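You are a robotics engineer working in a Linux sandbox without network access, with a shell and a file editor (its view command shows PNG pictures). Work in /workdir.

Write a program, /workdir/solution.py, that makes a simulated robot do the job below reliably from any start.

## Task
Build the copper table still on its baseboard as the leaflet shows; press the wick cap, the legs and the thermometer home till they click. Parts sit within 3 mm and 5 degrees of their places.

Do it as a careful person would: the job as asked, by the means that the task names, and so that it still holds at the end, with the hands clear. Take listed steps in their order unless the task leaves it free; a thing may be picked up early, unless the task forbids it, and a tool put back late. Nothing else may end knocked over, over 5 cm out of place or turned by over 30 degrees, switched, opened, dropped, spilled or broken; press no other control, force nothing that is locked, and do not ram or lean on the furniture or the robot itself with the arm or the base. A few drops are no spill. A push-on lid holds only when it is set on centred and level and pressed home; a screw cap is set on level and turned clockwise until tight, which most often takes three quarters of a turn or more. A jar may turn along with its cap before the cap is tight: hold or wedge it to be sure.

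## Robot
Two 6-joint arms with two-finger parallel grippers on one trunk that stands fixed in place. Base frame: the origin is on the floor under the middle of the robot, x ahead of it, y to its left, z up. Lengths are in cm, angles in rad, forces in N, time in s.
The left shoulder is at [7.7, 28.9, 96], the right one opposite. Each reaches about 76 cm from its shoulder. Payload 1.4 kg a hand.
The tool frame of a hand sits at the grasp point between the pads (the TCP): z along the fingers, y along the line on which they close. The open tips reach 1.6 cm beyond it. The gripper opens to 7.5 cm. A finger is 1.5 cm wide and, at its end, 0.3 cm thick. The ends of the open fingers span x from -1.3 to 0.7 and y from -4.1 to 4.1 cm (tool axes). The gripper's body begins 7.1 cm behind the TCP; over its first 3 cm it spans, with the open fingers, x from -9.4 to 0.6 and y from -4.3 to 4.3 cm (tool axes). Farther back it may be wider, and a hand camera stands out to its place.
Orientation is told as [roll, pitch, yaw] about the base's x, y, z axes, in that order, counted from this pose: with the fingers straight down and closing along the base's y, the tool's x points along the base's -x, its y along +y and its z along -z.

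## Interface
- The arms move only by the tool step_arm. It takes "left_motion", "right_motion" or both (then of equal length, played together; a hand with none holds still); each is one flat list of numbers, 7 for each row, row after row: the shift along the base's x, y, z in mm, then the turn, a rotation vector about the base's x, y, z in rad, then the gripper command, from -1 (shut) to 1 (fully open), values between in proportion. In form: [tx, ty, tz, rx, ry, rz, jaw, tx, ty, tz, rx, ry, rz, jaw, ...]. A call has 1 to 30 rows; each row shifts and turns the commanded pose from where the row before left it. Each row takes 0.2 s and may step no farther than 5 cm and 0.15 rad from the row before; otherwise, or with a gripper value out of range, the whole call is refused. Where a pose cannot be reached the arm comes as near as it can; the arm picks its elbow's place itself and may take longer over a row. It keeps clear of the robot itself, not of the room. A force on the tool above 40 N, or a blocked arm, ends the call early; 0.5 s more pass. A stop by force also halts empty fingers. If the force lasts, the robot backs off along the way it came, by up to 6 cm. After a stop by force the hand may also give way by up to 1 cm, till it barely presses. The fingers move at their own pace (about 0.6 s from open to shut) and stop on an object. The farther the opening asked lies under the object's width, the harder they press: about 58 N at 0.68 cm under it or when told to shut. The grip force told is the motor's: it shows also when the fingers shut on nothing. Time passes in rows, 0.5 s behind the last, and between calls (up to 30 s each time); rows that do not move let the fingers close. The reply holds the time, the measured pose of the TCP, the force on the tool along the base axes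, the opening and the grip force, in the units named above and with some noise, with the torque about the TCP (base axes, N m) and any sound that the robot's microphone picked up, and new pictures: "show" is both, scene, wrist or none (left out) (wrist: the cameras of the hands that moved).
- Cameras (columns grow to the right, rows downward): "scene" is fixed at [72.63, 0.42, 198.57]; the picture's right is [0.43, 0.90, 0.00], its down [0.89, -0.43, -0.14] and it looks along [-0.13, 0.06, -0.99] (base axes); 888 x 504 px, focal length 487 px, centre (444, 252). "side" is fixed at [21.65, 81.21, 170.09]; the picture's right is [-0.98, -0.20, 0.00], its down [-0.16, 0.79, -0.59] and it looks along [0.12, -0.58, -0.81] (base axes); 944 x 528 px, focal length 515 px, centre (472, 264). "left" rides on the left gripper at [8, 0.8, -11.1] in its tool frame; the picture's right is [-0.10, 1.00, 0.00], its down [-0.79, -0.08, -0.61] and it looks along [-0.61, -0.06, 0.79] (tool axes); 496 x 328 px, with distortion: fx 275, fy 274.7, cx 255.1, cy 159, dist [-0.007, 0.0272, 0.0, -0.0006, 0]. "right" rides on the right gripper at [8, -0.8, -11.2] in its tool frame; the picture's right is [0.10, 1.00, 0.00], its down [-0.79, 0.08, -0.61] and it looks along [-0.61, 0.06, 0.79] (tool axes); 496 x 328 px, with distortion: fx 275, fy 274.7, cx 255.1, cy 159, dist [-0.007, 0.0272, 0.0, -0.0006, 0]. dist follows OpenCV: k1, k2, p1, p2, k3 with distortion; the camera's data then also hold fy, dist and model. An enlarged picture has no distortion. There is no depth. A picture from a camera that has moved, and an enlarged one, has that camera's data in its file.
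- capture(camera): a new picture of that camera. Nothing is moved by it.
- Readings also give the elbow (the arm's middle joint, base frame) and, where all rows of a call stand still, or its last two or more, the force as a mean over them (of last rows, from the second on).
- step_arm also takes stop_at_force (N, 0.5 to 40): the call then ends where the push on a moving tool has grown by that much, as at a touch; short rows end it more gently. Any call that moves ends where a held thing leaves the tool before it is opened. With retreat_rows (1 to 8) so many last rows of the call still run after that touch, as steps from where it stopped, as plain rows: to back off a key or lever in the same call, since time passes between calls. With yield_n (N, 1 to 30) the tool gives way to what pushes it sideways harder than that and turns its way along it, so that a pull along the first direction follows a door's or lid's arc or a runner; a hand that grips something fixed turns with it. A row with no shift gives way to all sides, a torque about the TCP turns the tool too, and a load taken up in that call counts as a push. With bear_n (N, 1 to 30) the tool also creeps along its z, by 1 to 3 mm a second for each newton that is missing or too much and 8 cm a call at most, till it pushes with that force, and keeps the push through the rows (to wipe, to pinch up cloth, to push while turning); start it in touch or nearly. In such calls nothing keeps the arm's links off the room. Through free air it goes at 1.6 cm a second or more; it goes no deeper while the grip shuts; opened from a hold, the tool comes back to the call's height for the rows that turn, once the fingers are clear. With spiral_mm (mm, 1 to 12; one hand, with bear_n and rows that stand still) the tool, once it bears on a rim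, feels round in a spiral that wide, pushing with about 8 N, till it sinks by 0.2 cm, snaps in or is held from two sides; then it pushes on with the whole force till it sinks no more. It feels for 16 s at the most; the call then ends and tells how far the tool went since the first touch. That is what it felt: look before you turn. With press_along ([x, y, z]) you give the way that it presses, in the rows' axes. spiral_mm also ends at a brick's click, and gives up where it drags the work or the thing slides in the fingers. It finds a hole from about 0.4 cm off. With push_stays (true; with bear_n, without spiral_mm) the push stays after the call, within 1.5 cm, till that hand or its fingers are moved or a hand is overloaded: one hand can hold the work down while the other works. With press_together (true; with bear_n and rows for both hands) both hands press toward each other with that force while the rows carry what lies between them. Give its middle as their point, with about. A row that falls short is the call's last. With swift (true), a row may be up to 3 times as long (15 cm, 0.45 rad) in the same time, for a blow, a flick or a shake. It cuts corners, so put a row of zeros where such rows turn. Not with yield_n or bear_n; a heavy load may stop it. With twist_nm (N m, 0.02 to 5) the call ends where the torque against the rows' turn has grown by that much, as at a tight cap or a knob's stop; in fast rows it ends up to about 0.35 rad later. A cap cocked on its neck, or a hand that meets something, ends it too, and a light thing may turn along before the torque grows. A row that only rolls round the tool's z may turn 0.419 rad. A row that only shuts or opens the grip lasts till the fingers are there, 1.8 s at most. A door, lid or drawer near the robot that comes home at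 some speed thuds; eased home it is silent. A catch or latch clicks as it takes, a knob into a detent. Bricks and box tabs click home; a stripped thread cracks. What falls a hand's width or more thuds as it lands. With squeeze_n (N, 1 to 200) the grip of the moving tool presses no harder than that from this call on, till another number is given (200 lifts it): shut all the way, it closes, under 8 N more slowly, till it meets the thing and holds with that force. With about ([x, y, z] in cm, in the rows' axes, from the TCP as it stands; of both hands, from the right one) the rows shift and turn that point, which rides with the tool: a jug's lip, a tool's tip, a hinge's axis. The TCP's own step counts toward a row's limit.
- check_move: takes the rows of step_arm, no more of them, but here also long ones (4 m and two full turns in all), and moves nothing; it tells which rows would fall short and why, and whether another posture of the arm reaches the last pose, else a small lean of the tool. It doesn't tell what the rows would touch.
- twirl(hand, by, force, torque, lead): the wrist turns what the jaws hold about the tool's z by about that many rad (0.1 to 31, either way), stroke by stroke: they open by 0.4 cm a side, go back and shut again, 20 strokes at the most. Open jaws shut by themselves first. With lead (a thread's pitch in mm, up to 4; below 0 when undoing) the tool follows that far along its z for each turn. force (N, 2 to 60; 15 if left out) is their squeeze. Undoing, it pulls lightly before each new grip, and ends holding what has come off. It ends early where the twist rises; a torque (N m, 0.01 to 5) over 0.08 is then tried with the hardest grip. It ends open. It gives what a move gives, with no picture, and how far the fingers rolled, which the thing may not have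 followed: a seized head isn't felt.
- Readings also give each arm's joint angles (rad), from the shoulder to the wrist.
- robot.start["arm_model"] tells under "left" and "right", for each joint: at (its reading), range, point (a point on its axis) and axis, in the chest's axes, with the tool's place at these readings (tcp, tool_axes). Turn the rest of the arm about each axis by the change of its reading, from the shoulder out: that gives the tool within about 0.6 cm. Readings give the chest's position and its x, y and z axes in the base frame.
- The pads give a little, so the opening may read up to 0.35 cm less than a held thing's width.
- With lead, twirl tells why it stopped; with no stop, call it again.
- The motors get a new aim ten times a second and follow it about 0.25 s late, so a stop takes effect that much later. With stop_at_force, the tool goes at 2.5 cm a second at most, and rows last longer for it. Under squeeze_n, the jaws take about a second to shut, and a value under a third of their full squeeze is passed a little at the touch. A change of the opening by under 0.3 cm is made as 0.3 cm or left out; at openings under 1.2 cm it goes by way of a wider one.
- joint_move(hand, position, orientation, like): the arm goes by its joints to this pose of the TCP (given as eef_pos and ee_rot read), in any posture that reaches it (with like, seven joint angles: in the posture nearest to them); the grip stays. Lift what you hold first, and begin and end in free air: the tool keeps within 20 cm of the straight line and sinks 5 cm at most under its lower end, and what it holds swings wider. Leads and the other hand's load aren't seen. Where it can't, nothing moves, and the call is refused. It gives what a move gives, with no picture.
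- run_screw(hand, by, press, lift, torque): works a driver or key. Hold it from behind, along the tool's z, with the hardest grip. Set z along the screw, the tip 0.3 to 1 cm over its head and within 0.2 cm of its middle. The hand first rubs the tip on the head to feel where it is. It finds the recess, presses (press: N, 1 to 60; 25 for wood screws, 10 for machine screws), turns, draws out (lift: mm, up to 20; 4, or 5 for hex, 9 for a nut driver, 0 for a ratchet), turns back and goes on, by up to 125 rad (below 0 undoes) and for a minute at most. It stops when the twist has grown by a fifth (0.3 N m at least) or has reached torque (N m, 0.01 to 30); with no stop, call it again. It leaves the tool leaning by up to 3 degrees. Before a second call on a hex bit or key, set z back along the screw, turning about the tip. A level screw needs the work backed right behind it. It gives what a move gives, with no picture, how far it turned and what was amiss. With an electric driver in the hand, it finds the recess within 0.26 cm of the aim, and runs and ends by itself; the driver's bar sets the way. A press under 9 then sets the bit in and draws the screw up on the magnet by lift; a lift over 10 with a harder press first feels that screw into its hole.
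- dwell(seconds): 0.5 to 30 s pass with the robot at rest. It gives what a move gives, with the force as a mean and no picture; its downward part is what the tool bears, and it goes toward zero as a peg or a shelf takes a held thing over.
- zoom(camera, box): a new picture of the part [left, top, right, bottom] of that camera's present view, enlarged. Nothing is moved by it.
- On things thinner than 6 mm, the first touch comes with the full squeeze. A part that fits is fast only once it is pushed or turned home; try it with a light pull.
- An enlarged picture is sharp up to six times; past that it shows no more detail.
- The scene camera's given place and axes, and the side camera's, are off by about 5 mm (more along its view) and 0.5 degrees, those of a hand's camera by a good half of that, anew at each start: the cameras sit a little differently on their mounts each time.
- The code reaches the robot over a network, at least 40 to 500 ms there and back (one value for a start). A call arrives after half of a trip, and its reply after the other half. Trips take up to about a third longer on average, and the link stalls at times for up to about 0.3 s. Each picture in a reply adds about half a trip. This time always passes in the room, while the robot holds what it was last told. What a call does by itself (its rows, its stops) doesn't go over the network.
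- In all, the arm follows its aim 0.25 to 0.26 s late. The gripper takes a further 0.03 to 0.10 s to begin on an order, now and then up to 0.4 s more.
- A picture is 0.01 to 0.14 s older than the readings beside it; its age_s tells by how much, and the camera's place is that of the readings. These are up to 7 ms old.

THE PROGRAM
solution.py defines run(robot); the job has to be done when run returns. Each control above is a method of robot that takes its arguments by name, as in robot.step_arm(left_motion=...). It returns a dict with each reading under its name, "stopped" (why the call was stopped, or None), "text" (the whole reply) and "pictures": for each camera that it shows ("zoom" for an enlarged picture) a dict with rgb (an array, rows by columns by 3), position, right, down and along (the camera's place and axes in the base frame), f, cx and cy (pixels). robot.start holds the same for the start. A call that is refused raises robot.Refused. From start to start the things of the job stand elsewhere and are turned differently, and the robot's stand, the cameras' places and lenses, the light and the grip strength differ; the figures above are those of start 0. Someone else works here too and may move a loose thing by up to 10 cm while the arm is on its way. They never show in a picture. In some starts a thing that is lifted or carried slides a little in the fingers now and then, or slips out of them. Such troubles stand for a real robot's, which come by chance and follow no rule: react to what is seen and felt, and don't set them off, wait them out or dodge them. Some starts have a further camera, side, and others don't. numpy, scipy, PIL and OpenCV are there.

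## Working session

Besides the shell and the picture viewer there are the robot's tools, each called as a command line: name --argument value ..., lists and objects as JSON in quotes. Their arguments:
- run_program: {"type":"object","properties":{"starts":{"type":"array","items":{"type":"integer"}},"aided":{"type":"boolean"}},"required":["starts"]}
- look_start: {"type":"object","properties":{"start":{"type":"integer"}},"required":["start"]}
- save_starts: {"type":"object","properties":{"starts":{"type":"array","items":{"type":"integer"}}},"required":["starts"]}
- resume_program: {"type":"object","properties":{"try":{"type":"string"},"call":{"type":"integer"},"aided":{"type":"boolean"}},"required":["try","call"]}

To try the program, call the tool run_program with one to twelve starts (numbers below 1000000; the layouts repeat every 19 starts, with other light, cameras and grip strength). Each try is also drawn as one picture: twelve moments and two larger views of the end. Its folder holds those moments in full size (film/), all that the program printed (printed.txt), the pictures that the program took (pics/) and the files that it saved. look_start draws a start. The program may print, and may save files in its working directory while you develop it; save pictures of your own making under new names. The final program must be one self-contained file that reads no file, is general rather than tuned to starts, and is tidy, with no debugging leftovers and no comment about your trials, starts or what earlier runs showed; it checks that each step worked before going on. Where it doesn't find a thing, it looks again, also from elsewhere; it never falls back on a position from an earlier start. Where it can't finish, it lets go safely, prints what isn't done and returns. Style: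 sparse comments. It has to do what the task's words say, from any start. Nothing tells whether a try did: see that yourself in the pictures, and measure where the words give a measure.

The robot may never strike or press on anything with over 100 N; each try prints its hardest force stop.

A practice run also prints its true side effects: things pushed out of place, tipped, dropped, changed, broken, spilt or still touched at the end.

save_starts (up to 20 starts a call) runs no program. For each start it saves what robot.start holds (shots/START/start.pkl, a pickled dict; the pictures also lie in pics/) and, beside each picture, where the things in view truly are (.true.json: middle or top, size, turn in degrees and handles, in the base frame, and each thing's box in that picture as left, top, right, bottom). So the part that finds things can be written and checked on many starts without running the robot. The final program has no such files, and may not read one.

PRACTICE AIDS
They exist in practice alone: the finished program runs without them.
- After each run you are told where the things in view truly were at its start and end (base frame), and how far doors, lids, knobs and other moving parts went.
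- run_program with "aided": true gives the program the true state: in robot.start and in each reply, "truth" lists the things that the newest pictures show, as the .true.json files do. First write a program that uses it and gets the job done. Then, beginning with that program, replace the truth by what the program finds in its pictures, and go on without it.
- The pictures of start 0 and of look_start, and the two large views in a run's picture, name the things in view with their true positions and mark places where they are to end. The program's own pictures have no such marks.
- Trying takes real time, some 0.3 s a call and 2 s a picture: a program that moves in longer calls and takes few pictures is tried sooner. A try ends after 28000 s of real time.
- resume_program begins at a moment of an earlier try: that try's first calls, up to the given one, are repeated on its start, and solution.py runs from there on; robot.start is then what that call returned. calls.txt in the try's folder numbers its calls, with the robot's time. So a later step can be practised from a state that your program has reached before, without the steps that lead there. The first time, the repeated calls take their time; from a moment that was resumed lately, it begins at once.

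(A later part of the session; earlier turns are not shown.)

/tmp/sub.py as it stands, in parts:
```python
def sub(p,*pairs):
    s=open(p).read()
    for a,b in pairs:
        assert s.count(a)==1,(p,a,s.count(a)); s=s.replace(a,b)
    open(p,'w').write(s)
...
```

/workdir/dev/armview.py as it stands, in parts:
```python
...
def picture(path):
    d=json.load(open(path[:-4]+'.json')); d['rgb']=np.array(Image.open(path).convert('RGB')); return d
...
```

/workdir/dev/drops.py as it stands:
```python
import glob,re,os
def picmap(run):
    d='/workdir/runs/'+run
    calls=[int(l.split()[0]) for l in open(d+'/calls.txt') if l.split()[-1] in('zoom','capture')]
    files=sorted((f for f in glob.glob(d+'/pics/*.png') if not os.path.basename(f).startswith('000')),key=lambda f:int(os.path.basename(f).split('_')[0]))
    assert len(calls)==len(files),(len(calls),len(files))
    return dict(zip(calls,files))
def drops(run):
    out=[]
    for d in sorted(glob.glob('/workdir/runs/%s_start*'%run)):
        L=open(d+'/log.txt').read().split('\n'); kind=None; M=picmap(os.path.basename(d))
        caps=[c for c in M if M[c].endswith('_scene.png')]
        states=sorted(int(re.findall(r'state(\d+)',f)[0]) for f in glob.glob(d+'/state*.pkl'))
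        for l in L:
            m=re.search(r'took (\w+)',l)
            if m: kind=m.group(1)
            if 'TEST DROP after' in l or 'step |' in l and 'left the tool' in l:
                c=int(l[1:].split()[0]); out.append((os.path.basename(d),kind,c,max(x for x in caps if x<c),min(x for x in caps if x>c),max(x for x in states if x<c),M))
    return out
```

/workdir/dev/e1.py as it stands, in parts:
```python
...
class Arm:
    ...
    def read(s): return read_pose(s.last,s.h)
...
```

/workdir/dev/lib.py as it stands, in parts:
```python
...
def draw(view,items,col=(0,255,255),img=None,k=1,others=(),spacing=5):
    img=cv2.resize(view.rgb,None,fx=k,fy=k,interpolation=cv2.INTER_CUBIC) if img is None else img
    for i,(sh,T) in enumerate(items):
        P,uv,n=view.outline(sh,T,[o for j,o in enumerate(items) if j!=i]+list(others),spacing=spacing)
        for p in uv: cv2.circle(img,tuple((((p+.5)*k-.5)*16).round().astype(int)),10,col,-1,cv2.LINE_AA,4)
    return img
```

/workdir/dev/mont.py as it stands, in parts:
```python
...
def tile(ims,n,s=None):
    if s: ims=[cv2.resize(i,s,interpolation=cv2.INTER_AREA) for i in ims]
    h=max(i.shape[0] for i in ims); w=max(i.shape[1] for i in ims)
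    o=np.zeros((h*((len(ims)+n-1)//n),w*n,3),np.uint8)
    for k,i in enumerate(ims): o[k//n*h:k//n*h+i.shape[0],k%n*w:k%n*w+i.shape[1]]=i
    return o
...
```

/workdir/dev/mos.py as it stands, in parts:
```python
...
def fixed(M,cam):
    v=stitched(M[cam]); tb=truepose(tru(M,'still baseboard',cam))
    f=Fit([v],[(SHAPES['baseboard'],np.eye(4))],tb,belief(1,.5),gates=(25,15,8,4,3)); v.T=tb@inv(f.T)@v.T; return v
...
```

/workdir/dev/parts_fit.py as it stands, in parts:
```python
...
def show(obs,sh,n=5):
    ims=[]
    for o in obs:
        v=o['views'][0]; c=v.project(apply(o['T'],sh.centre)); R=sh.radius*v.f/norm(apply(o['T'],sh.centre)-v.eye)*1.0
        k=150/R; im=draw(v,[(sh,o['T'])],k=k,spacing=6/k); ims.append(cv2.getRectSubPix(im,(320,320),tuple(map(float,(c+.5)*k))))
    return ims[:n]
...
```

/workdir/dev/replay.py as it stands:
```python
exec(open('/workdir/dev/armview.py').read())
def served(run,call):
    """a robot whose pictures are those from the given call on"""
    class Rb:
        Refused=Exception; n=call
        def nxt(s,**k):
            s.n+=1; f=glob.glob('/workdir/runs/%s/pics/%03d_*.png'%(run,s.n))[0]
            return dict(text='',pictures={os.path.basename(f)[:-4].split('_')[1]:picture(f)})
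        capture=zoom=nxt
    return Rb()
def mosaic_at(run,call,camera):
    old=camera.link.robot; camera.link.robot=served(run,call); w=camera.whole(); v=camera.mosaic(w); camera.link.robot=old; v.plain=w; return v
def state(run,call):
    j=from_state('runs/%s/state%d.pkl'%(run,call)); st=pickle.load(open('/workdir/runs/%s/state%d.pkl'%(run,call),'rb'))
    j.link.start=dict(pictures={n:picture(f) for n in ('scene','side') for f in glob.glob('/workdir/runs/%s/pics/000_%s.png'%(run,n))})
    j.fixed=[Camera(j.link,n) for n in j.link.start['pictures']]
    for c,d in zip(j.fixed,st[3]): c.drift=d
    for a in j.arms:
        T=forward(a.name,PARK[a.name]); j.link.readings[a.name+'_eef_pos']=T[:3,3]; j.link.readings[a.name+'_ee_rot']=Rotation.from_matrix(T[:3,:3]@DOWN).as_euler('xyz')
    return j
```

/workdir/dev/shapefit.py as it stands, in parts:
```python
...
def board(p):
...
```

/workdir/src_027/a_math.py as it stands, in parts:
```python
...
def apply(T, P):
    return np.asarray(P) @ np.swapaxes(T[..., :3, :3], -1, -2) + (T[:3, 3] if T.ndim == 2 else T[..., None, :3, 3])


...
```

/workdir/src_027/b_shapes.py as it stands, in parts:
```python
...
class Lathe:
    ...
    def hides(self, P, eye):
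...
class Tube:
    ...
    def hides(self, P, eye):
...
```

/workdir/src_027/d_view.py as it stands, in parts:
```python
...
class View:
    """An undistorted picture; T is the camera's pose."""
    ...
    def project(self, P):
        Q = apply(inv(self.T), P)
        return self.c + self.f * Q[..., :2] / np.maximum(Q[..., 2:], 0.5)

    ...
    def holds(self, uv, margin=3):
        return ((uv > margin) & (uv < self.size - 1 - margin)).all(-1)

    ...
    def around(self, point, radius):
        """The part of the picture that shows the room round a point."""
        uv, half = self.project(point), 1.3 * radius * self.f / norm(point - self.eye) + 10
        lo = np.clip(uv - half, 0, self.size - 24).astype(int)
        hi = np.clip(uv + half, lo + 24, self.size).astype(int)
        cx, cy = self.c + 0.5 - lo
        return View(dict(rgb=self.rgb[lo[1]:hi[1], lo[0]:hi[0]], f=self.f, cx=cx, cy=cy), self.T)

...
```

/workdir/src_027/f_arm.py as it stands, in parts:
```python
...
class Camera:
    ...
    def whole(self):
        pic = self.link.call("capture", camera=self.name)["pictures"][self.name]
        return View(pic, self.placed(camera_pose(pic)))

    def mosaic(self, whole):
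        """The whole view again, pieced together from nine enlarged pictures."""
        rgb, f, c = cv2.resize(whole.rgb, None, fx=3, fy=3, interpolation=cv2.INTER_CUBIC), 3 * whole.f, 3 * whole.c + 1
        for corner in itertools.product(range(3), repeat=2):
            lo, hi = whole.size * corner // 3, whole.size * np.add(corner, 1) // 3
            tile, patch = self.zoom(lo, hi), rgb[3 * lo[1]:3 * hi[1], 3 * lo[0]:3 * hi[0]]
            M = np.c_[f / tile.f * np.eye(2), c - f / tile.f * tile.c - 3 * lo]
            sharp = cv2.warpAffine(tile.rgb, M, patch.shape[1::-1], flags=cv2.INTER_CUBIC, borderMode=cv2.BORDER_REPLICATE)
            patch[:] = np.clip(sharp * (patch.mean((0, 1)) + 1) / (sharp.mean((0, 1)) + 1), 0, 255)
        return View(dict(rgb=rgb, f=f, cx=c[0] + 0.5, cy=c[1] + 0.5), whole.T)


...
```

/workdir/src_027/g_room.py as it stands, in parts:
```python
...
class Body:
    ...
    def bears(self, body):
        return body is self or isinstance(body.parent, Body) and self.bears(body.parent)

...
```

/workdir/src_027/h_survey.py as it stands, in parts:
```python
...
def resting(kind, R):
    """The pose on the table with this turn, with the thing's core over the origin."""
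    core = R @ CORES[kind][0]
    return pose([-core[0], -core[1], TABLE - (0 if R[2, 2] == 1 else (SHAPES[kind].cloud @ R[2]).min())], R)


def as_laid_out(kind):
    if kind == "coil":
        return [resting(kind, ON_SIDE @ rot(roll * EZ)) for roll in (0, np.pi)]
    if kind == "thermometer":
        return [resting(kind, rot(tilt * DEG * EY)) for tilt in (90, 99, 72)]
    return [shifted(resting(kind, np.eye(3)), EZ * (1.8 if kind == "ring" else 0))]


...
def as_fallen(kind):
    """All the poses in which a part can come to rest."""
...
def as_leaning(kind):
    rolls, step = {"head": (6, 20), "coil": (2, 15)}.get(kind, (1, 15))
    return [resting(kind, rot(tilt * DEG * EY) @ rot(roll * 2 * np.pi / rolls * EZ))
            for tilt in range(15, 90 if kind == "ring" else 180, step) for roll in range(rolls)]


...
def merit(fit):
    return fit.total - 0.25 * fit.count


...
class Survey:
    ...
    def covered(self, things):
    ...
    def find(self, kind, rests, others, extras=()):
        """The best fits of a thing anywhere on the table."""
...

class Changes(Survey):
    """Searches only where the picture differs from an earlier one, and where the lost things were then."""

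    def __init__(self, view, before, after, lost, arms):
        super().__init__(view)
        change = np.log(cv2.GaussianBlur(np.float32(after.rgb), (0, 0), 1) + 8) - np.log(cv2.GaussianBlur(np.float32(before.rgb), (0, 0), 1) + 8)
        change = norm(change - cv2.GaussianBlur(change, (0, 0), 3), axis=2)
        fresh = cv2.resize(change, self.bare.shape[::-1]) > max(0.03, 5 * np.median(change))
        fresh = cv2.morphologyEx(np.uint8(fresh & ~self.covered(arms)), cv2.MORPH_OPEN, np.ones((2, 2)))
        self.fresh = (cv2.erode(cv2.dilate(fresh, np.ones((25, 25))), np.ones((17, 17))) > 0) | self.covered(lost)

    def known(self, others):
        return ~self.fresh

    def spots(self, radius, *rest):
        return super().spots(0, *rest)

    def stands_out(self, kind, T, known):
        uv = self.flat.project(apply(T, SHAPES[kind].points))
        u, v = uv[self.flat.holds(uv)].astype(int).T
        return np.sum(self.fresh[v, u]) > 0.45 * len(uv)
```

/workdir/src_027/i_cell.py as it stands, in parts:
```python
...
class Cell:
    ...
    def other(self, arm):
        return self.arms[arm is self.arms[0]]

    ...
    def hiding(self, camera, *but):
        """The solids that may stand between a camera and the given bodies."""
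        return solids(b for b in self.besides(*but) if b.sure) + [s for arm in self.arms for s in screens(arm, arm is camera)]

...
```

View /workdir/pics/m.jpg

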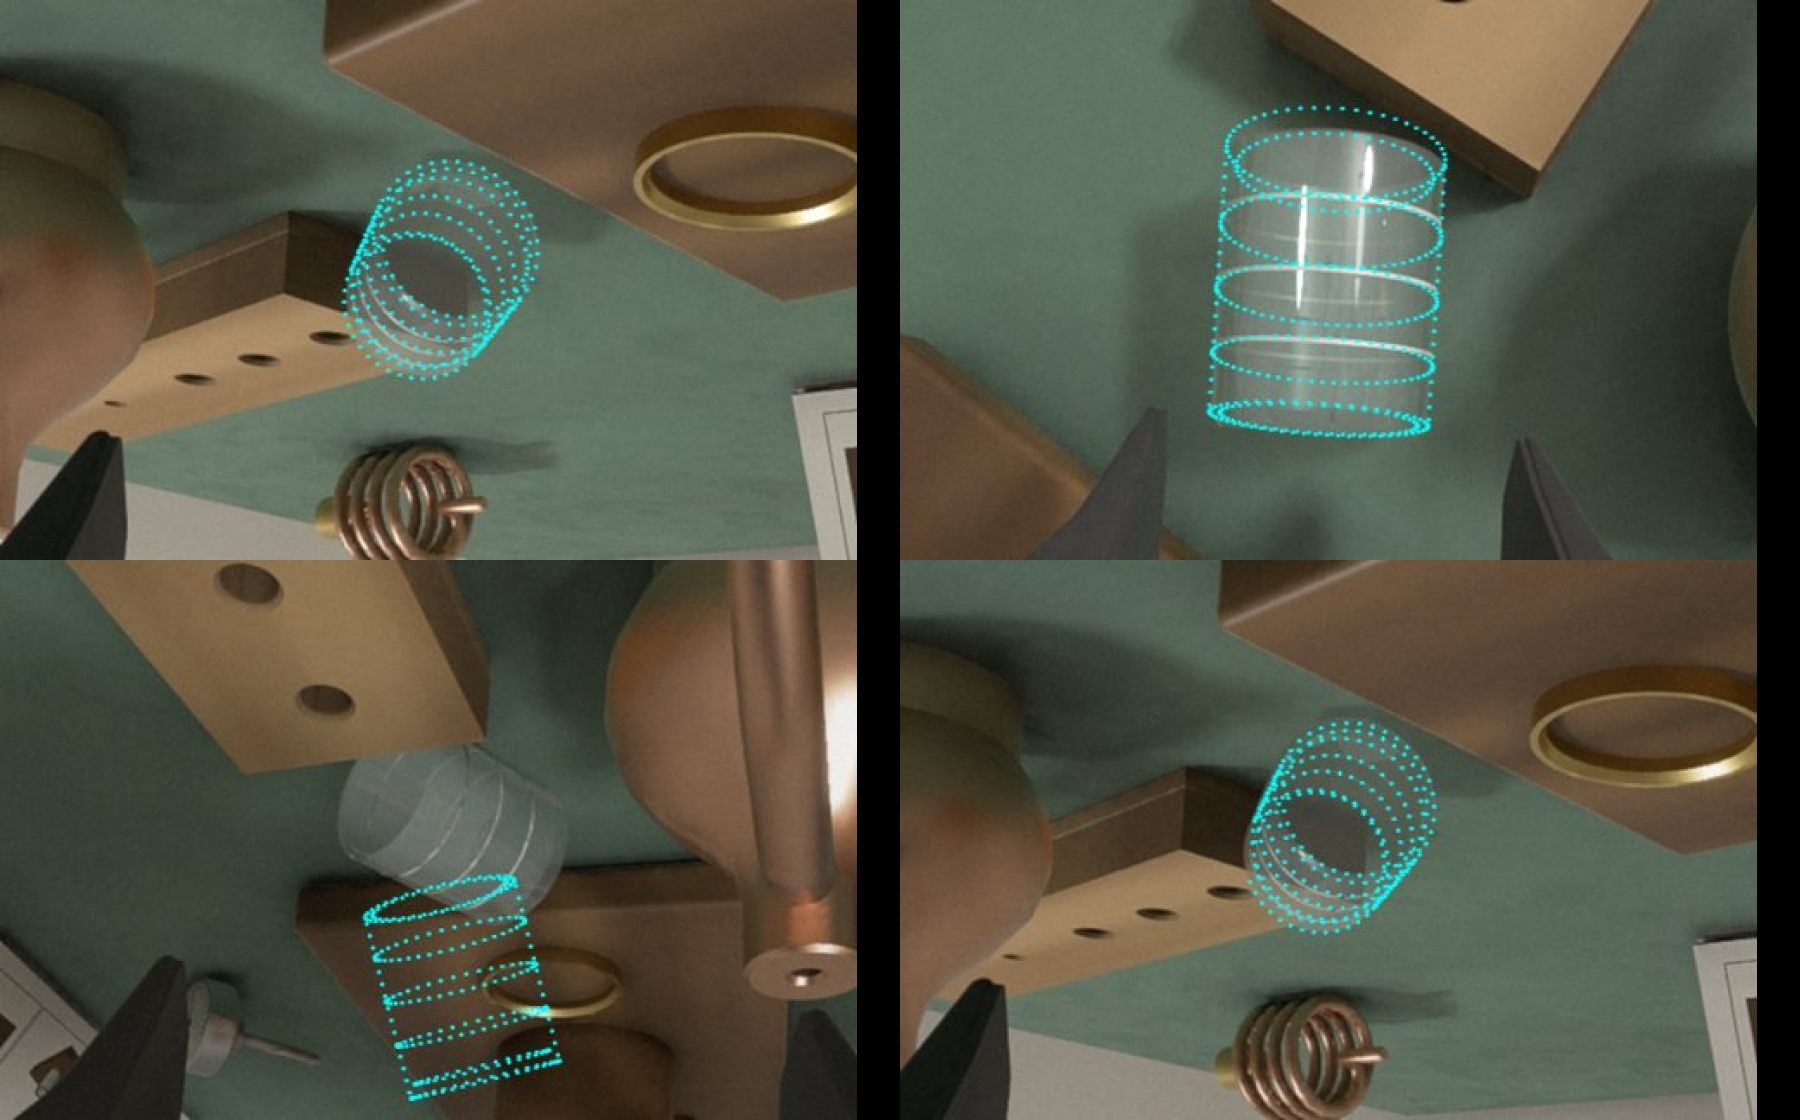

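```bash
cd /workdir; python3 - <<'E'
exec(open('dev/sub.py').read())
s=open('src/h_survey.py').read()
i=s.index('class Changes(Survey):')
s=s[:i]+'''class Changes(Survey):
    """Searches only where the picture shows colours that an earlier one did not have there or close by."""

    def __init__(self, view, before, after, lost):
        super().__init__(view)
        now, then = (np.log(cv2.GaussianBlur(np.float32(v.rgb), (0, 0), 0.7) + 8) for v in (after, before))
        now, near = now - np.median(now - then, (0, 1)), np.ones((5, 5))
        excess = np.maximum(now - cv2.dilate(then, near), cv2.erode(then, near) - now)
        new, changed = (cv2.resize(norm(d, axis=2), self.bare.shape[::-1]) for d in (np.maximum(excess, 0), now - then))
        self.new = cv2.dilate(cv2.morphologyEx(np.uint8(new > 0.04), cv2.MORPH_OPEN, np.ones((3, 3))), np.ones((3, 3))) > 0
        self.new |= self.covered([(shape, T) for shape, T in lost if self.share(changed > 0.08, apply(T, shape.points)) < 0.75])

    def share(self, mask, P):
        uv = self.flat.project(P)
        return mask[tuple(uv[self.flat.holds(uv)].astype(int).T[::-1])].sum() / max(len(P), 1)

    def known(self, others):
        return cv2.dilate(np.uint8(self.new), np.ones((7, 7))) == 0

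    def spots(self, radius, *rest):
        return super().spots(0, *rest)

    def stands_out(self, kind, T, known):
        return self.share(self.new, apply(T, SHAPES[kind].points)) > 0.4

    def support(self, shape, T, others):
        """How far (0 to 1) the changes bear out a part at this pose; a half where it would not show."""
        P = apply(T, shape.points)
        hidden = np.any([other.hides(To, P, self.view.eye) for other, To in others], 0) | ~self.flat.holds(self.flat.project(P))
        return np.average([self.share(self.new, P[~hidden]), 0.5], weights=[np.mean(~hidden), 0.02 + 0.2 * np.mean(hidden)])
'''
open('src/h_survey.py','w').write(s)
E
cat > dev/bench.py <<'E'
exec(open('/workdir/dev/replay.py').read()); exec(open('/workdir/dev/drops.py').read())
def case(run,kind,c,b,a,st,M):
    j=state(run,st); cam=j.fixed[0]
    class Rb:
        Refused=Exception; n=a-1
        def nxt(s,**k):
            s.n+=1; f=M[s.n]; return dict(text='',pictures={os.path.basename(f)[:-4].split('_')[1]:picture(f)})
        capture=zoom=nxt
    cam.link.robot=Rb(); w=cam.whole(); v=cam.mosaic(w)
    part=next(p for p in j.parts if p.kind==kind and not j.board.bears(p))
    return j,part,v,View(picture(M[b]),w.T),w
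E
cat > /tmp/t4.py <<'E'
exec(open('/workdir/dev/bench.py').read())
ims=[]; res={}
for D in drops('027')[int(sys.argv[1])::2]:
    j,b,v,before,w=case(*D); t=time.time(); b.sure=False
    sv=Changes(v,before,w,[(b.shape,b.T)]); others=j.hiding(j.fixed[0],b); fits=[]
    for rests in as_laid_out(b.kind),as_fallen(b.kind),as_leaning(b.kind):
        if max((f.score for f in fits),default=0)<0.6: fits+=sv.find(b.kind,rests,others)
    for f in fits: f.sup=sv.support(b.shape,f.T,others)
    fits.sort(key=lambda f:-merit(f))
    print(D[0],D[1],'%.0fs'%(time.time()-t),'%.4f'%sv.new.mean(),flush=True)
    for f in fits[:5]: print('   %.2f %d sup %.2f'%(f.score,f.count,f.sup),apply(f.T,b.shape.centre),f.T[:3,2])
    if fits:
        vv=v.around(apply(fits[0].T,b.shape.centre),b.shape.radius+2); ims.append(cv2.resize(draw(vv,[(b.shape,fits[0].T)],k=3),(330,330))); res[D[:2]]=[f.T for f in fits]
cv2.imwrite('/tmp/b%s.jpg'%sys.argv[1],tile(ims,4)[...,::-1]); pickle.dump(res,open('/tmp/b%s.pkl'%sys.argv[1],'wb'))
E
python3 /tmp/t4.py 0 > /tmp/o0 2>&1 & python3 /tmp/t4.py 1 > /tmp/o1 2>&1; wait; cat /tmp/o0 /tmp/o1; python3 -c "
import cv2,numpy as np
cv2.imwrite('/workdir/pics/m.jpg',np.vstack([cv2.imread('/tmp/b%d.jpg'%i) for i in (0,1)]))"
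```

```text
027_start56 leg 12s 0.0046
   0.64 47 sup 0.95 [ 55.2  -24.43  77.43] [-0.23 -0.64 -0.73]
   0.52 60 sup 0.96 [51.08  3.05 78.23] [-0.54 -0.12 -0.84]
   0.51 60 sup 0.98 [50.52  4.38 78.22] [-0.34 -0.39 -0.86]
   0.37 80 sup 0.97 [50.66  4.46 78.48] [0.34 0.39 0.86]
   0.37 56 sup 0.97 [50.78  2.71 77.42] [-0.03 -0.72 -0.7 ]
027_start57 leg 23s 0.0110
   0.85 50 sup 0.90 [ 52.57 -22.6   78.75] [ 0.26 -0.09 -0.96]
   0.66 64 sup 0.99 [65.6  -2.52 78.23] [ 0.24  0.43 -0.87]
   0.53 70 sup 0.92 [ 52.5  -22.58  78.88] [-0.24  0.09  0.97]
   0.49 78 sup 0.96 [67.7  -5.41 74.51] [-0.29  0.96 -0.  ]
   0.47 78 sup 0.98 [67.5 -4.1 74.5] [-0.27  0.96  0.03]
027_start58 ring 24s 0.0162
   0.65 293 sup 0.91 [63.87 34.6  75.6 ] [ 0.17 -0.06  0.98]
   0.37 295 sup 0.87 [63.47 34.6  75.83] [ 0.01 -0.    1.  ]
   0.43 186 sup 0.85 [64.03 34.71 74.13] [-0.01 -0.   -1.  ]
027_start59 leg 6s 0.0090
   0.64 64 sup 0.99 [ 54.47 -13.29  74.52] [ 0.56  0.83 -0.03]
   0.57 67 sup 0.99 [ 54.51 -13.23  74.49] [-0.55 -0.84 -0.  ]
   0.65 50 sup 0.98 [ 53.59 -14.67  74.49] [-0.55 -0.84 -0.  ]
   0.57 59 sup 0.98 [ 53.96 -14.09  74.5 ] [0.55 0.84 0.  ]
   0.34 67 sup 0.90 [ 54.77 -13.45  74.5 ] [0.46 0.89 0.  ]
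027_start60 ring 4s 0.0082
   0.58 208 sup 0.81 [54.19 30.41 75.84] [ 0.   -0.01  1.  ]
   0.60 165 sup 0.84 [54.59 30.52 74.16] [ 0.01  0.01 -1.  ]
027_start61 leg 4s 0.0165
   0.62 79 sup 0.99 [59.71  0.43 74.49] [0.47 0.88 0.01]
   0.61 80 sup 0.99 [59.7   0.43 74.5 ] [0.49 0.87 0.01]
   0.59 71 sup 0.99 [59.26 -0.39 74.49] [-0.48 -0.88  0.  ]
   0.47 94 sup 0.99 [59.74  0.5  74.49] [-0.48 -0.88  0.01]
   0.26 101 sup 0.19 [ 22.11 -34.98  78.95] [-0. -0.  1.]
027_start62 leg 32s 0.0115
   0.55 60 sup 0.93 [ 47.43 -22.98  78.48] [-0.24  0.41  0.88]
   0.47 60 sup 0.99 [ 51.27 -13.31  78.75] [ 0.1   0.25 -0.96]
   0.49 53 sup 0.99 [ 50.82 -11.92  78.76] [ 0.22 -0.1  -0.97]
   0.40 52 sup 0.99 [ 50.68 -11.96  78.22] [ 0.25 -0.42 -0.87]
   0.36 60 sup 0.99 [ 53.09 -17.01  74.51] [ 0.26 -0.97  0.  ]
027_start63 leg 32s 0.0234
   0.82 55 sup 0.66 [ 65.78 -19.8   78.22] [ 0.47 -0.18 -0.86]
   0.61 74 sup 0.67 [ 65.69 -19.69  78.47] [-0.47  0.17  0.87]
   0.52 76 sup 0.99 [ 71.99 -10.63  74.5 ] [ 0.86  0.51 -0.  ]
   0.50 71 sup 0.99 [ 63.01 -11.36  78.24] [ 0.48 -0.11 -0.87]
   0.48 71 sup 0.99 [ 62.95 -10.81  78.23] [ 0.48  0.12 -0.87]
027_start57 cap 2s 0.0053
   0.75 82 sup 0.99 [36.16 -5.85 75.3 ] [-0. -0.  1.]
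   0.14 84 sup 0.58 [36.78 -3.24 75.3 ] [-0. -0.  1.]
   0.07 84 sup 0.68 [37.2  -8.33 75.3 ] [-0.  0.  1.]
027_start58 burner 2s 0.0059
   0.76 124 sup 0.99 [33.66 13.24 75.78] [-0.  0.  1.]
   0.16 125 sup 0.99 [34.46 15.3  75.79] [-0.  0.  1.]
   0.09 125 sup 0.68 [34.71 17.22 75.8 ] [-0.  0.  1.]
   0.07 119 sup 0.83 [34.68 -5.22 75.8 ] [-0.  0.  1.]
   0.05 118 sup 0.49 [32.99 -5.53 75.79] [0. 0. 1.]
027_start58 cooler 32s 0.0160
   0.39 151 sup 0.97 [ 35.81 -14.29  78.68] [-1.   -0.   -0.04]
   0.37 162 sup 0.98 [ 35.72 -12.96  82.61] [-1.   -0.   -0.04]
   0.14 189 sup 0.88 [ 35.36 -15.46  77.9 ] [-0.01 -0.    1.  ]
027_start60 cap 14s 0.0028
   0.75 59 sup 0.97 [72.85 12.82 75.73] [-0.69 -0.    0.73]
   0.56 61 sup 0.97 [73.06 12.82 75.62] [-0.86 -0.04  0.51]
   0.66 39 sup 0.99 [73.06 12.84 75.33] [ 0.26 -0.   -0.96]
   0.51 59 sup 0.99 [72.77 12.79 75.71] [-0.43  0.19  0.88]
   0.47 57 sup 0.97 [72.87 13.16 75.04] [-0.37  0.65 -0.67]
027_start60 glass 12s 0.0031
   0.28 148 sup 0.92 [ 54.46 -15.61  76.86] [-0.27  0.34  0.9 ]
   0.25 148 sup 0.90 [ 54.5  -15.6   76.82] [ 0.27 -0.34 -0.9 ]
   0.24 145 sup 0.91 [ 54.17 -14.91  75.91] [ 0.53 -0.85  0.01]
   0.24 148 sup 0.68 [ 54.8  -16.03  76.62] [ 0.12 -0.21 -0.97]
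   0.23 145 sup 0.92 [ 54.67 -14.84  75.89] [-0.83 -0.56 -0.02]
027_start62 burner 2s 0.0096
   0.61 104 sup 0.99 [24.45 -0.97 75.79] [-0.  0.  1.]
   0.15 105 sup 0.99 [24.07  0.12 75.81] [-0. -0.  1.]
   0.09 105 sup 0.99 [24.99  0.39 75.81] [-0. -0.  1.]
   0.08 105 sup 0.64 [20.07  0.56 75.8 ] [0. 0. 1.]
   0.07 105 sup 0.54 [20.05  2.76 75.8 ] [ 0. -0.  1.]
027_start63 cap 1s 0.0065
   0.72 70 sup 0.89 [48.34 14.02 75.3 ] [-0. -0.  1.]
   0.69 70 sup 0.87 [48.39 14.04 75.23] [-0. -0.  1.]
   0.04 97 sup 0.76 [37.84  4.06 75.3 ] [ 0. -0.  1.]
   0.03 97 sup 0.81 [37.06  0.3  75.3 ] [-0.  0.  1.]
```

View /workdir/pics/m.jpg

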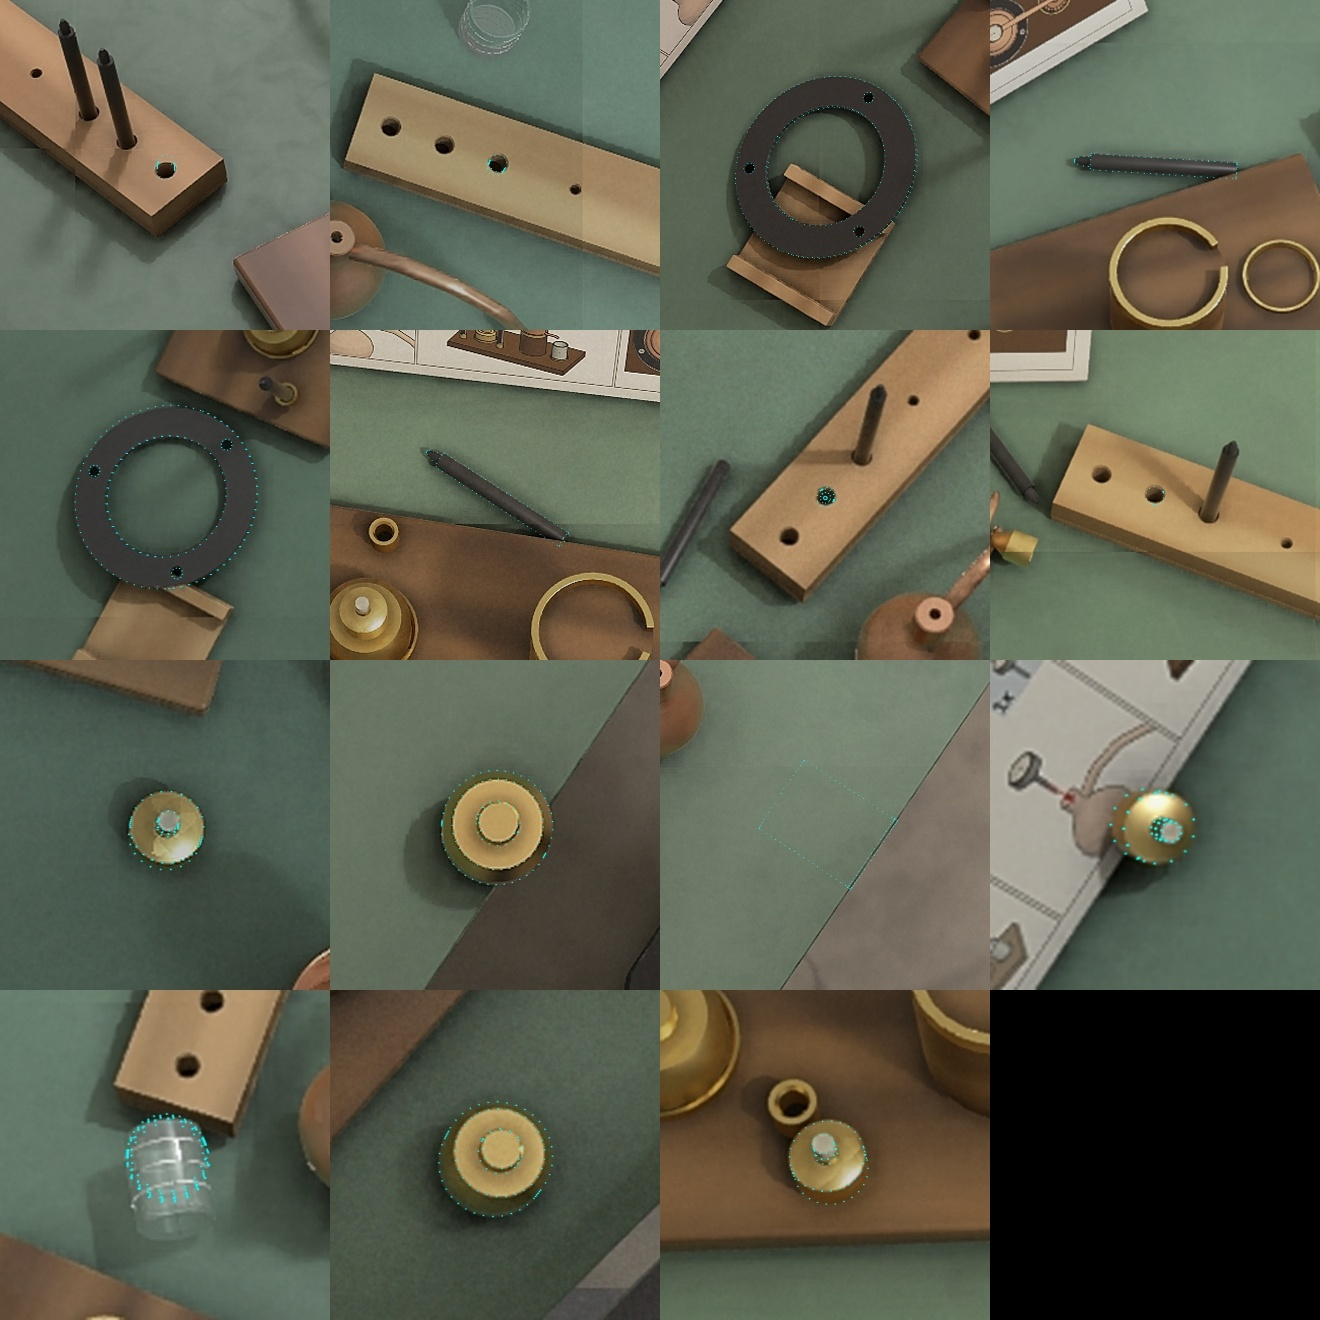

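```bash
cd /workdir; grep -h "spot glass" runs/02[4567]*/log.txt | awk '{print $7}' | sort | tr '\n' ' '; echo; grep -h " spot " runs/02[4567]*/log.txt | grep -v glass | awk '$7<0.42{print $5,$7}' | sort | tr '\n' ';'; echo; grep -h "gauge glass" runs/02[4567]*/log.txt | awk '{print $7}' | sort | tr '\n' ' '
python3 - <<'E'
exec(open('dev/sub.py').read())
sub('src/f_arm.py',
('''            patch[:] = np.clip(sharp * (patch.mean((0, 1)) + 1) / (sharp.mean((0, 1)) + 1), 0, 255)''',
'''            light, own = (cv2.blur(np.float32(image), (41, 41), borderType=cv2.BORDER_REFLECT) + 4 for image in (patch, sharp))
            patch[:] = np.clip(sharp * light / own + 0.5, 0, 255)'''))
sub('src/h_survey.py',
('''    return [resting(kind, rot(tilt * DEG * EY) @ rot(roll * 2 * np.pi / rolls * EZ))
            for tilt in range(15, 90 if kind == "ring" else 180, step) for roll in range(rolls)]''',
'''    tilts = {"ring": range(15, 90, 15), "leg": (55, 75, 105, 125), "glass": (20, 70, 110)}.get(kind, range(15, 180, step))
    return [resting(kind, rot(tilt * DEG * EY) @ rot(roll * 2 * np.pi / rolls * EZ)) for tilt in tilts for roll in range(rolls)]'''),
('''apply(T, shape.points)) < 0.75])''','''apply(T, shape.points)) < 0.55])'''))
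E
sed -i 's/for rests in as_laid_out(b.kind),as_fallen(b.kind),as_leaning(b.kind):/print("share",sv.share(sv.new,apply(b.T,b.shape.points)))\n    for rests in as_laid_out(b.kind)*(b.kind!="leg")+as_fallen(b.kind),as_leaning(b.kind):/; s/fits.sort(key=lambda f:-merit(f))/fits.sort(key=lambda f:-f.score*f.sup*np.sqrt(sv.covered([(b.shape,f.T)]).sum()))/; s/fits\[:5\]/fits[:3]/' /tmp/t4.py
python3 /tmp/t4.py 0 > /tmp/o0 2>&1 & python3 /tmp/t4.py 1 > /tmp/o1 2>&1; wait; cat /tmp/o0 /tmp/o1; python3 -c "
import cv2,numpy as np
cv2.imwrite('/workdir/pics/m.jpg',np.vstack([cv2.imread('/tmp/b%d.jpg'%i) for i in (0,1)]))"
```

```text
0.20 0.25 0.26 0.27 0.27 0.29 0.30 0.30 0.32 0.32 0.33 0.36 0.36 0.37 0.37 0.37 0.38 0.39 0.39 0.39 0.41 0.41 0.41 0.41 0.42 0.43 0.43 0.43 0.43 0.44 0.44 0.45 0.46 0.46 0.47 0.47 0.48 
boiler 0.15;boiler 0.15;boiler 0.16;boiler 0.17;boiler 0.17;boiler 0.17;boiler 0.23;boiler 0.27;boiler 0.28;cap 0.01;cap 0.01;coil 0.25;coil 0.27;coil 0.34;cooler 0.00;head 0.41;leg 0.06;leg 0.13;leg 0.14;leg 0.18;leg 0.18;leg 0.23;leg 0.30;leg 0.34;leg 0.37;leg 0.37;leg 0.38;leg 0.38;sieve 0.03;sieve 0.30;sieve 0.36;thermometer 0.02;thermometer 0.03;thermometer 0.03;thermometer 0.03;thermometer 0.08;thermometer 0.08;thermometer 0.11;thermometer 0.15;thermometer 0.28;thermometer 0.30;thermometer 0.37;thermometer 0.37;thermometer 0.38;
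0.13 0.15 0.16 0.16 0.17 0.18 0.20 0.21 0.23 0.25 0.25 0.25 0.28 0.28 0.28 0.28 0.29 0.29 0.29 0.29 0.30 0.31 0.31 0.31 0.31 0.32 0.32 0.32 0.32 0.32 0.32 0.32 0.32 0.32 0.32 0.32 0.33 0.33 0.33 0.33 0.33 0.33 0.33 0.34 0.34 0.34 0.34 0.34 0.34 0.34 0.34 0.34 0.34 0.34 0.35 0.35 0.35 0.35 0.35 0.35 0.35 0.36 0.36 0.36 0.36 0.36 0.36 0.36 0.36 0.36 0.36 0.36 0.37 0.37 0.37 0.37 0.37 0.37 0.38 0.38 0.38 0.38 0.38 0.38 0.38 0.38 0.39 0.39 0.39 0.39 0.39 0.39 0.39 0.39 0.39 0.39 0.39 0.39 0.39 0.40 0.40 0.40 0.40 0.40 0.40 0.40 0.40 0.40 0.40 0.40 0.41 0.41 0.41 0.41 0.41 0.42 0.42 0.42 0.42 0.43 0.44 0.44 0.45 0.45 0.45 0.46 share 0.8333333333333334
027_start56 leg 7s 0.0046
   0.61 53 sup 0.95 [51.51  1.2  76.85] [-0.73  0.33 -0.6 ]
   0.50 76 sup 0.95 [51.37  1.69 77.2 ] [-0.2   0.79  0.57]
   0.47 75 sup 0.96 [53.03 -0.32 77.21] [-0.19  0.79  0.59]
share 0.7727272727272727
027_start57 leg 13s 0.0110
   0.63 70 sup 0.99 [66.68 -4.51 76.8 ] [-0.    0.84 -0.54]
   0.58 68 sup 0.99 [67.39 -5.18 75.5 ] [ 0.34 -0.91 -0.25]
   0.53 81 sup 0.99 [66.66 -4.99 77.16] [ 0.02 -0.85  0.53]
share 0.8469387755102041
027_start58 ring 19s 0.0162
   0.65 293 sup 0.91 [63.87 34.6  75.6 ] [ 0.17 -0.06  0.98]
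   0.43 184 sup 0.85 [64.02 34.7  74.14] [-0.01  0.   -1.  ]
share 0.803030303030303
027_start59 leg 4s 0.0090
   0.68 63 sup 0.99 [ 54.45 -13.34  74.5 ] [0.54 0.84 0.  ]
   0.64 64 sup 0.99 [ 54.47 -13.29  74.52] [ 0.56  0.83 -0.03]
   0.64 50 sup 0.98 [ 53.59 -14.67  74.49] [-0.54 -0.84 -0.  ]
share 0.7193877551020408
027_start60 ring 19s 0.0082
   0.68 211 sup 0.83 [54.21 30.38 75.76] [ 0.01 -0.2   0.98]
   0.59 165 sup 0.86 [54.59 30.52 74.19] [ 0.01  0.01 -1.  ]
share 0.9393939393939394
027_start61 leg 4s 0.0165
   0.61 80 sup 0.99 [59.69  0.42 74.5 ] [0.49 0.87 0.02]
   0.62 79 sup 0.99 [59.7   0.43 74.49] [0.47 0.88 0.01]
   0.46 94 sup 0.99 [59.74  0.5  74.49] [-0.48 -0.88  0.01]
share 0.7121212121212122
027_start62 leg 18s 0.0115
   0.36 60 sup 0.99 [ 53.09 -17.02  74.51] [ 0.26 -0.97  0.  ]
   0.34 62 sup 0.99 [ 52.22 -15.69  76.8 ] [-0.11  0.83 -0.55]
   0.33 70 sup 0.99 [ 52.26 -15.48  77.15] [ 0.14 -0.81  0.58]
share 0.6818181818181818
027_start63 leg 16s 0.0234
   0.58 76 sup 0.98 [72.38 -9.93 75.49] [ 0.88  0.4  -0.24]
   0.52 76 sup 0.99 [ 71.99 -10.63  74.5 ] [ 0.86  0.51 -0.  ]
   0.61 73 sup 0.99 [72.56 -9.21 76.82] [ 0.8   0.21 -0.56]
share 0.6166666666666667
027_start57 cap 5s 0.0053
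   0.76 82 sup 0.99 [36.17 -5.85 75.3 ] [-0. -0.  1.]
   0.53 66 sup 0.99 [36.2  -5.84 75.31] [-0.  0. -1.]
   0.43 68 sup 0.99 [36.39 -5.85 75.03] [ 0.74 -0.01 -0.68]
share 0.6625766871165644
027_start58 burner 3s 0.0059
   0.76 125 sup 0.99 [33.66 13.24 75.78] [-0.  0.  1.]
   0.50 75 sup 0.98 [34.04 12.85 75.94] [ 0.32 -0.43 -0.84]
   0.48 75 sup 0.98 [33.63 13.21 75.94] [-0.05 -0.56 -0.83]
share 0.978978978978979
027_start58 cooler 28s 0.0160
   0.37 153 sup 0.97 [ 35.81 -13.86  78.36] [-1.   -0.01 -0.04]
   0.20 109 sup 0.96 [ 35.8  -15.36  79.1 ] [-1.    0.   -0.02]
share 0.48333333333333334
027_start60 cap 11s 0.0028
   0.75 59 sup 0.97 [72.85 12.82 75.73] [-0.69 -0.    0.73]
   0.66 39 sup 0.99 [73.06 12.84 75.33] [ 0.26 -0.   -0.96]
   0.56 61 sup 0.97 [73.05 12.82 75.62] [-0.86 -0.04  0.51]
share 0.11678832116788321
027_start60 glass 8s 0.0031
   0.24 145 sup 0.92 [ 54.18 -14.92  75.91] [ 0.53 -0.85  0.02]
   0.24 150 sup 0.99 [ 53.93 -14.88  76.85] [-0.18  0.31  0.93]
   0.28 148 sup 0.87 [ 54.48 -15.65  76.76] [-0.2   0.32  0.93]
share 0.5950920245398773
027_start62 burner 8s 0.0096
   0.61 104 sup 0.99 [24.45 -0.97 75.79] [-0.  0.  1.]
   0.39 64 sup 0.99 [23.61 -0.43 75.94] [-0.53 -0.03 -0.85]
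   0.38 63 sup 0.99 [24.36 -0.65 75.93] [ 0.21 -0.51 -0.83]
share 0.8666666666666667
027_start63 cap 2s 0.0065
   0.72 70 sup 0.89 [48.34 14.02 75.31] [-0. -0.  1.]
   0.57 80 sup 0.97 [47.9  13.89 75.3 ] [ 0.  0. -1.]
   0.49 69 sup 0.90 [48.53 14.08 75.03] [ 0.7   0.21 -0.69]
```

View /workdir/pics/m.jpg

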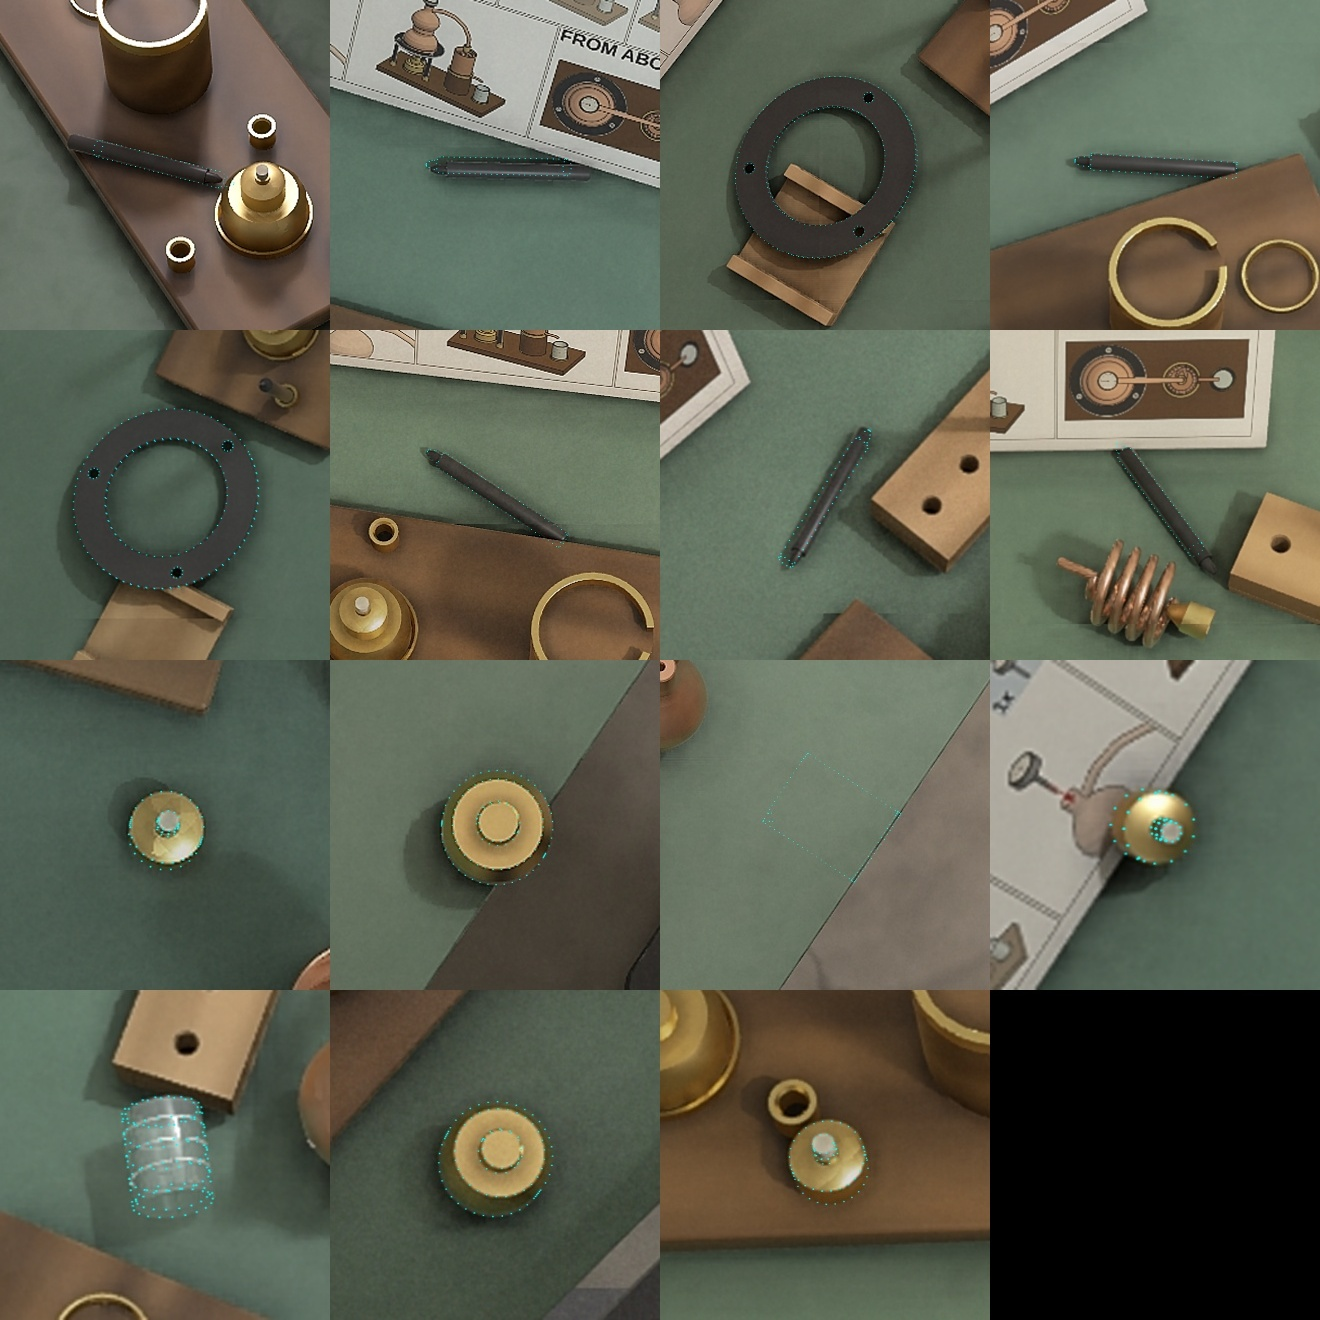

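```bash
cd /workdir; grep -n "examined leg True\|spot leg" runs/027_start{56,57,59,63}/log.txt | sed 's/  */ /g' | awk '/examined/{print; e=1; next} {print}' | cut -c10-120 | grep -v "78.9\|79\.[0-9]" | awk -F'[][]' '{c=$2+0} /examined/{l=c; print} /spot/&&c-l<12&&c>=l{print}' | head -30
```

```text
start56/log.txt:277:[313 579s] examined leg True [33.15 13.93 74.6 0.98 0.21 0.02]
start56/log.txt:282:[317 598s] seek#148 spot leg score 0.66 n 94 strain 0.3 [-1.8 -0.6 -0.2 -0.1 0.5 1. ]
start56/log.txt:284:[320 602s] seek#149 spot leg score 0.54 n 121 strain 2.8 [ 1.3 -0.2 -2.1 -0.1 0.4 0.2]
start56/log.txt:382:[401 754s] examined leg True [ 53.74 -33.85 74.55 -0.27 0.96 0.01]
start57/log.txt:444:[454 1076s] examined leg True [67.66 -5.33 74.56 -0.23 0.97 -0.02]
start59/log.txt:274:[287 565s] examined leg True [ 54.37 -12.56 74.51 -0.54 -0.84 -0. ]
start59/log.txt:298:[328 646s] examined leg True [30.44 -4.26 74.51 -0.69 -0.72 0. ]
start59/log.txt:303:[333 672s] seek#164 spot leg score 0.60 n 111 strain 1.1 [ 0.6 -4.1 -0.8 -1.1 0.6 -0.6]
start59/log.txt:304:[335 674s] seek#165 spot leg score 0.63 n 125 strain 1.4 [ 0.7 -0.8 -0.7 -0.7 1.8 0.6]
start59/log.txt:1015:[791 1519s] examined leg True [44.28 1.24 80.09 0.04 -0.05 1. ]
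start59/log.txt:1019:[795 1527s] seek#638 spot leg score 0.18 n 98 strain 3.9 [ 1.9 9.6 -0.3 -0. -0. -0. ]
start59/log.txt:1041:[827 1606s] examined leg True [ 16.46 -43.08 74.61 -0.03 -1. -0.03]
start59/log.txt:1046:[831 1618s] seek#651 spot leg score 0.23 n 120 strain 2.1 [-5.7 0.1 -0.4 -2.1 -0.8 2.1]
start59/log.txt:1134:[986 2132s] examined leg True [28.85 -3.03 75.01 -0.51 -0.85 0.11]
start59/log.txt:1138:[991 2143s] seek#692 spot leg score 0.13 n 53 strain 0.2 [-0.6 0.9 0.1 0.3 -0.4 1.3]
start63/log.txt:320:[330 733s] examined leg True [ 27.08 -40.77 74.62 -0. -1. 0.03]
start63/log.txt:403:[413 953s] examined leg True [ 72.2 -10.92 74.58 0.87 0.5 0.02]
```

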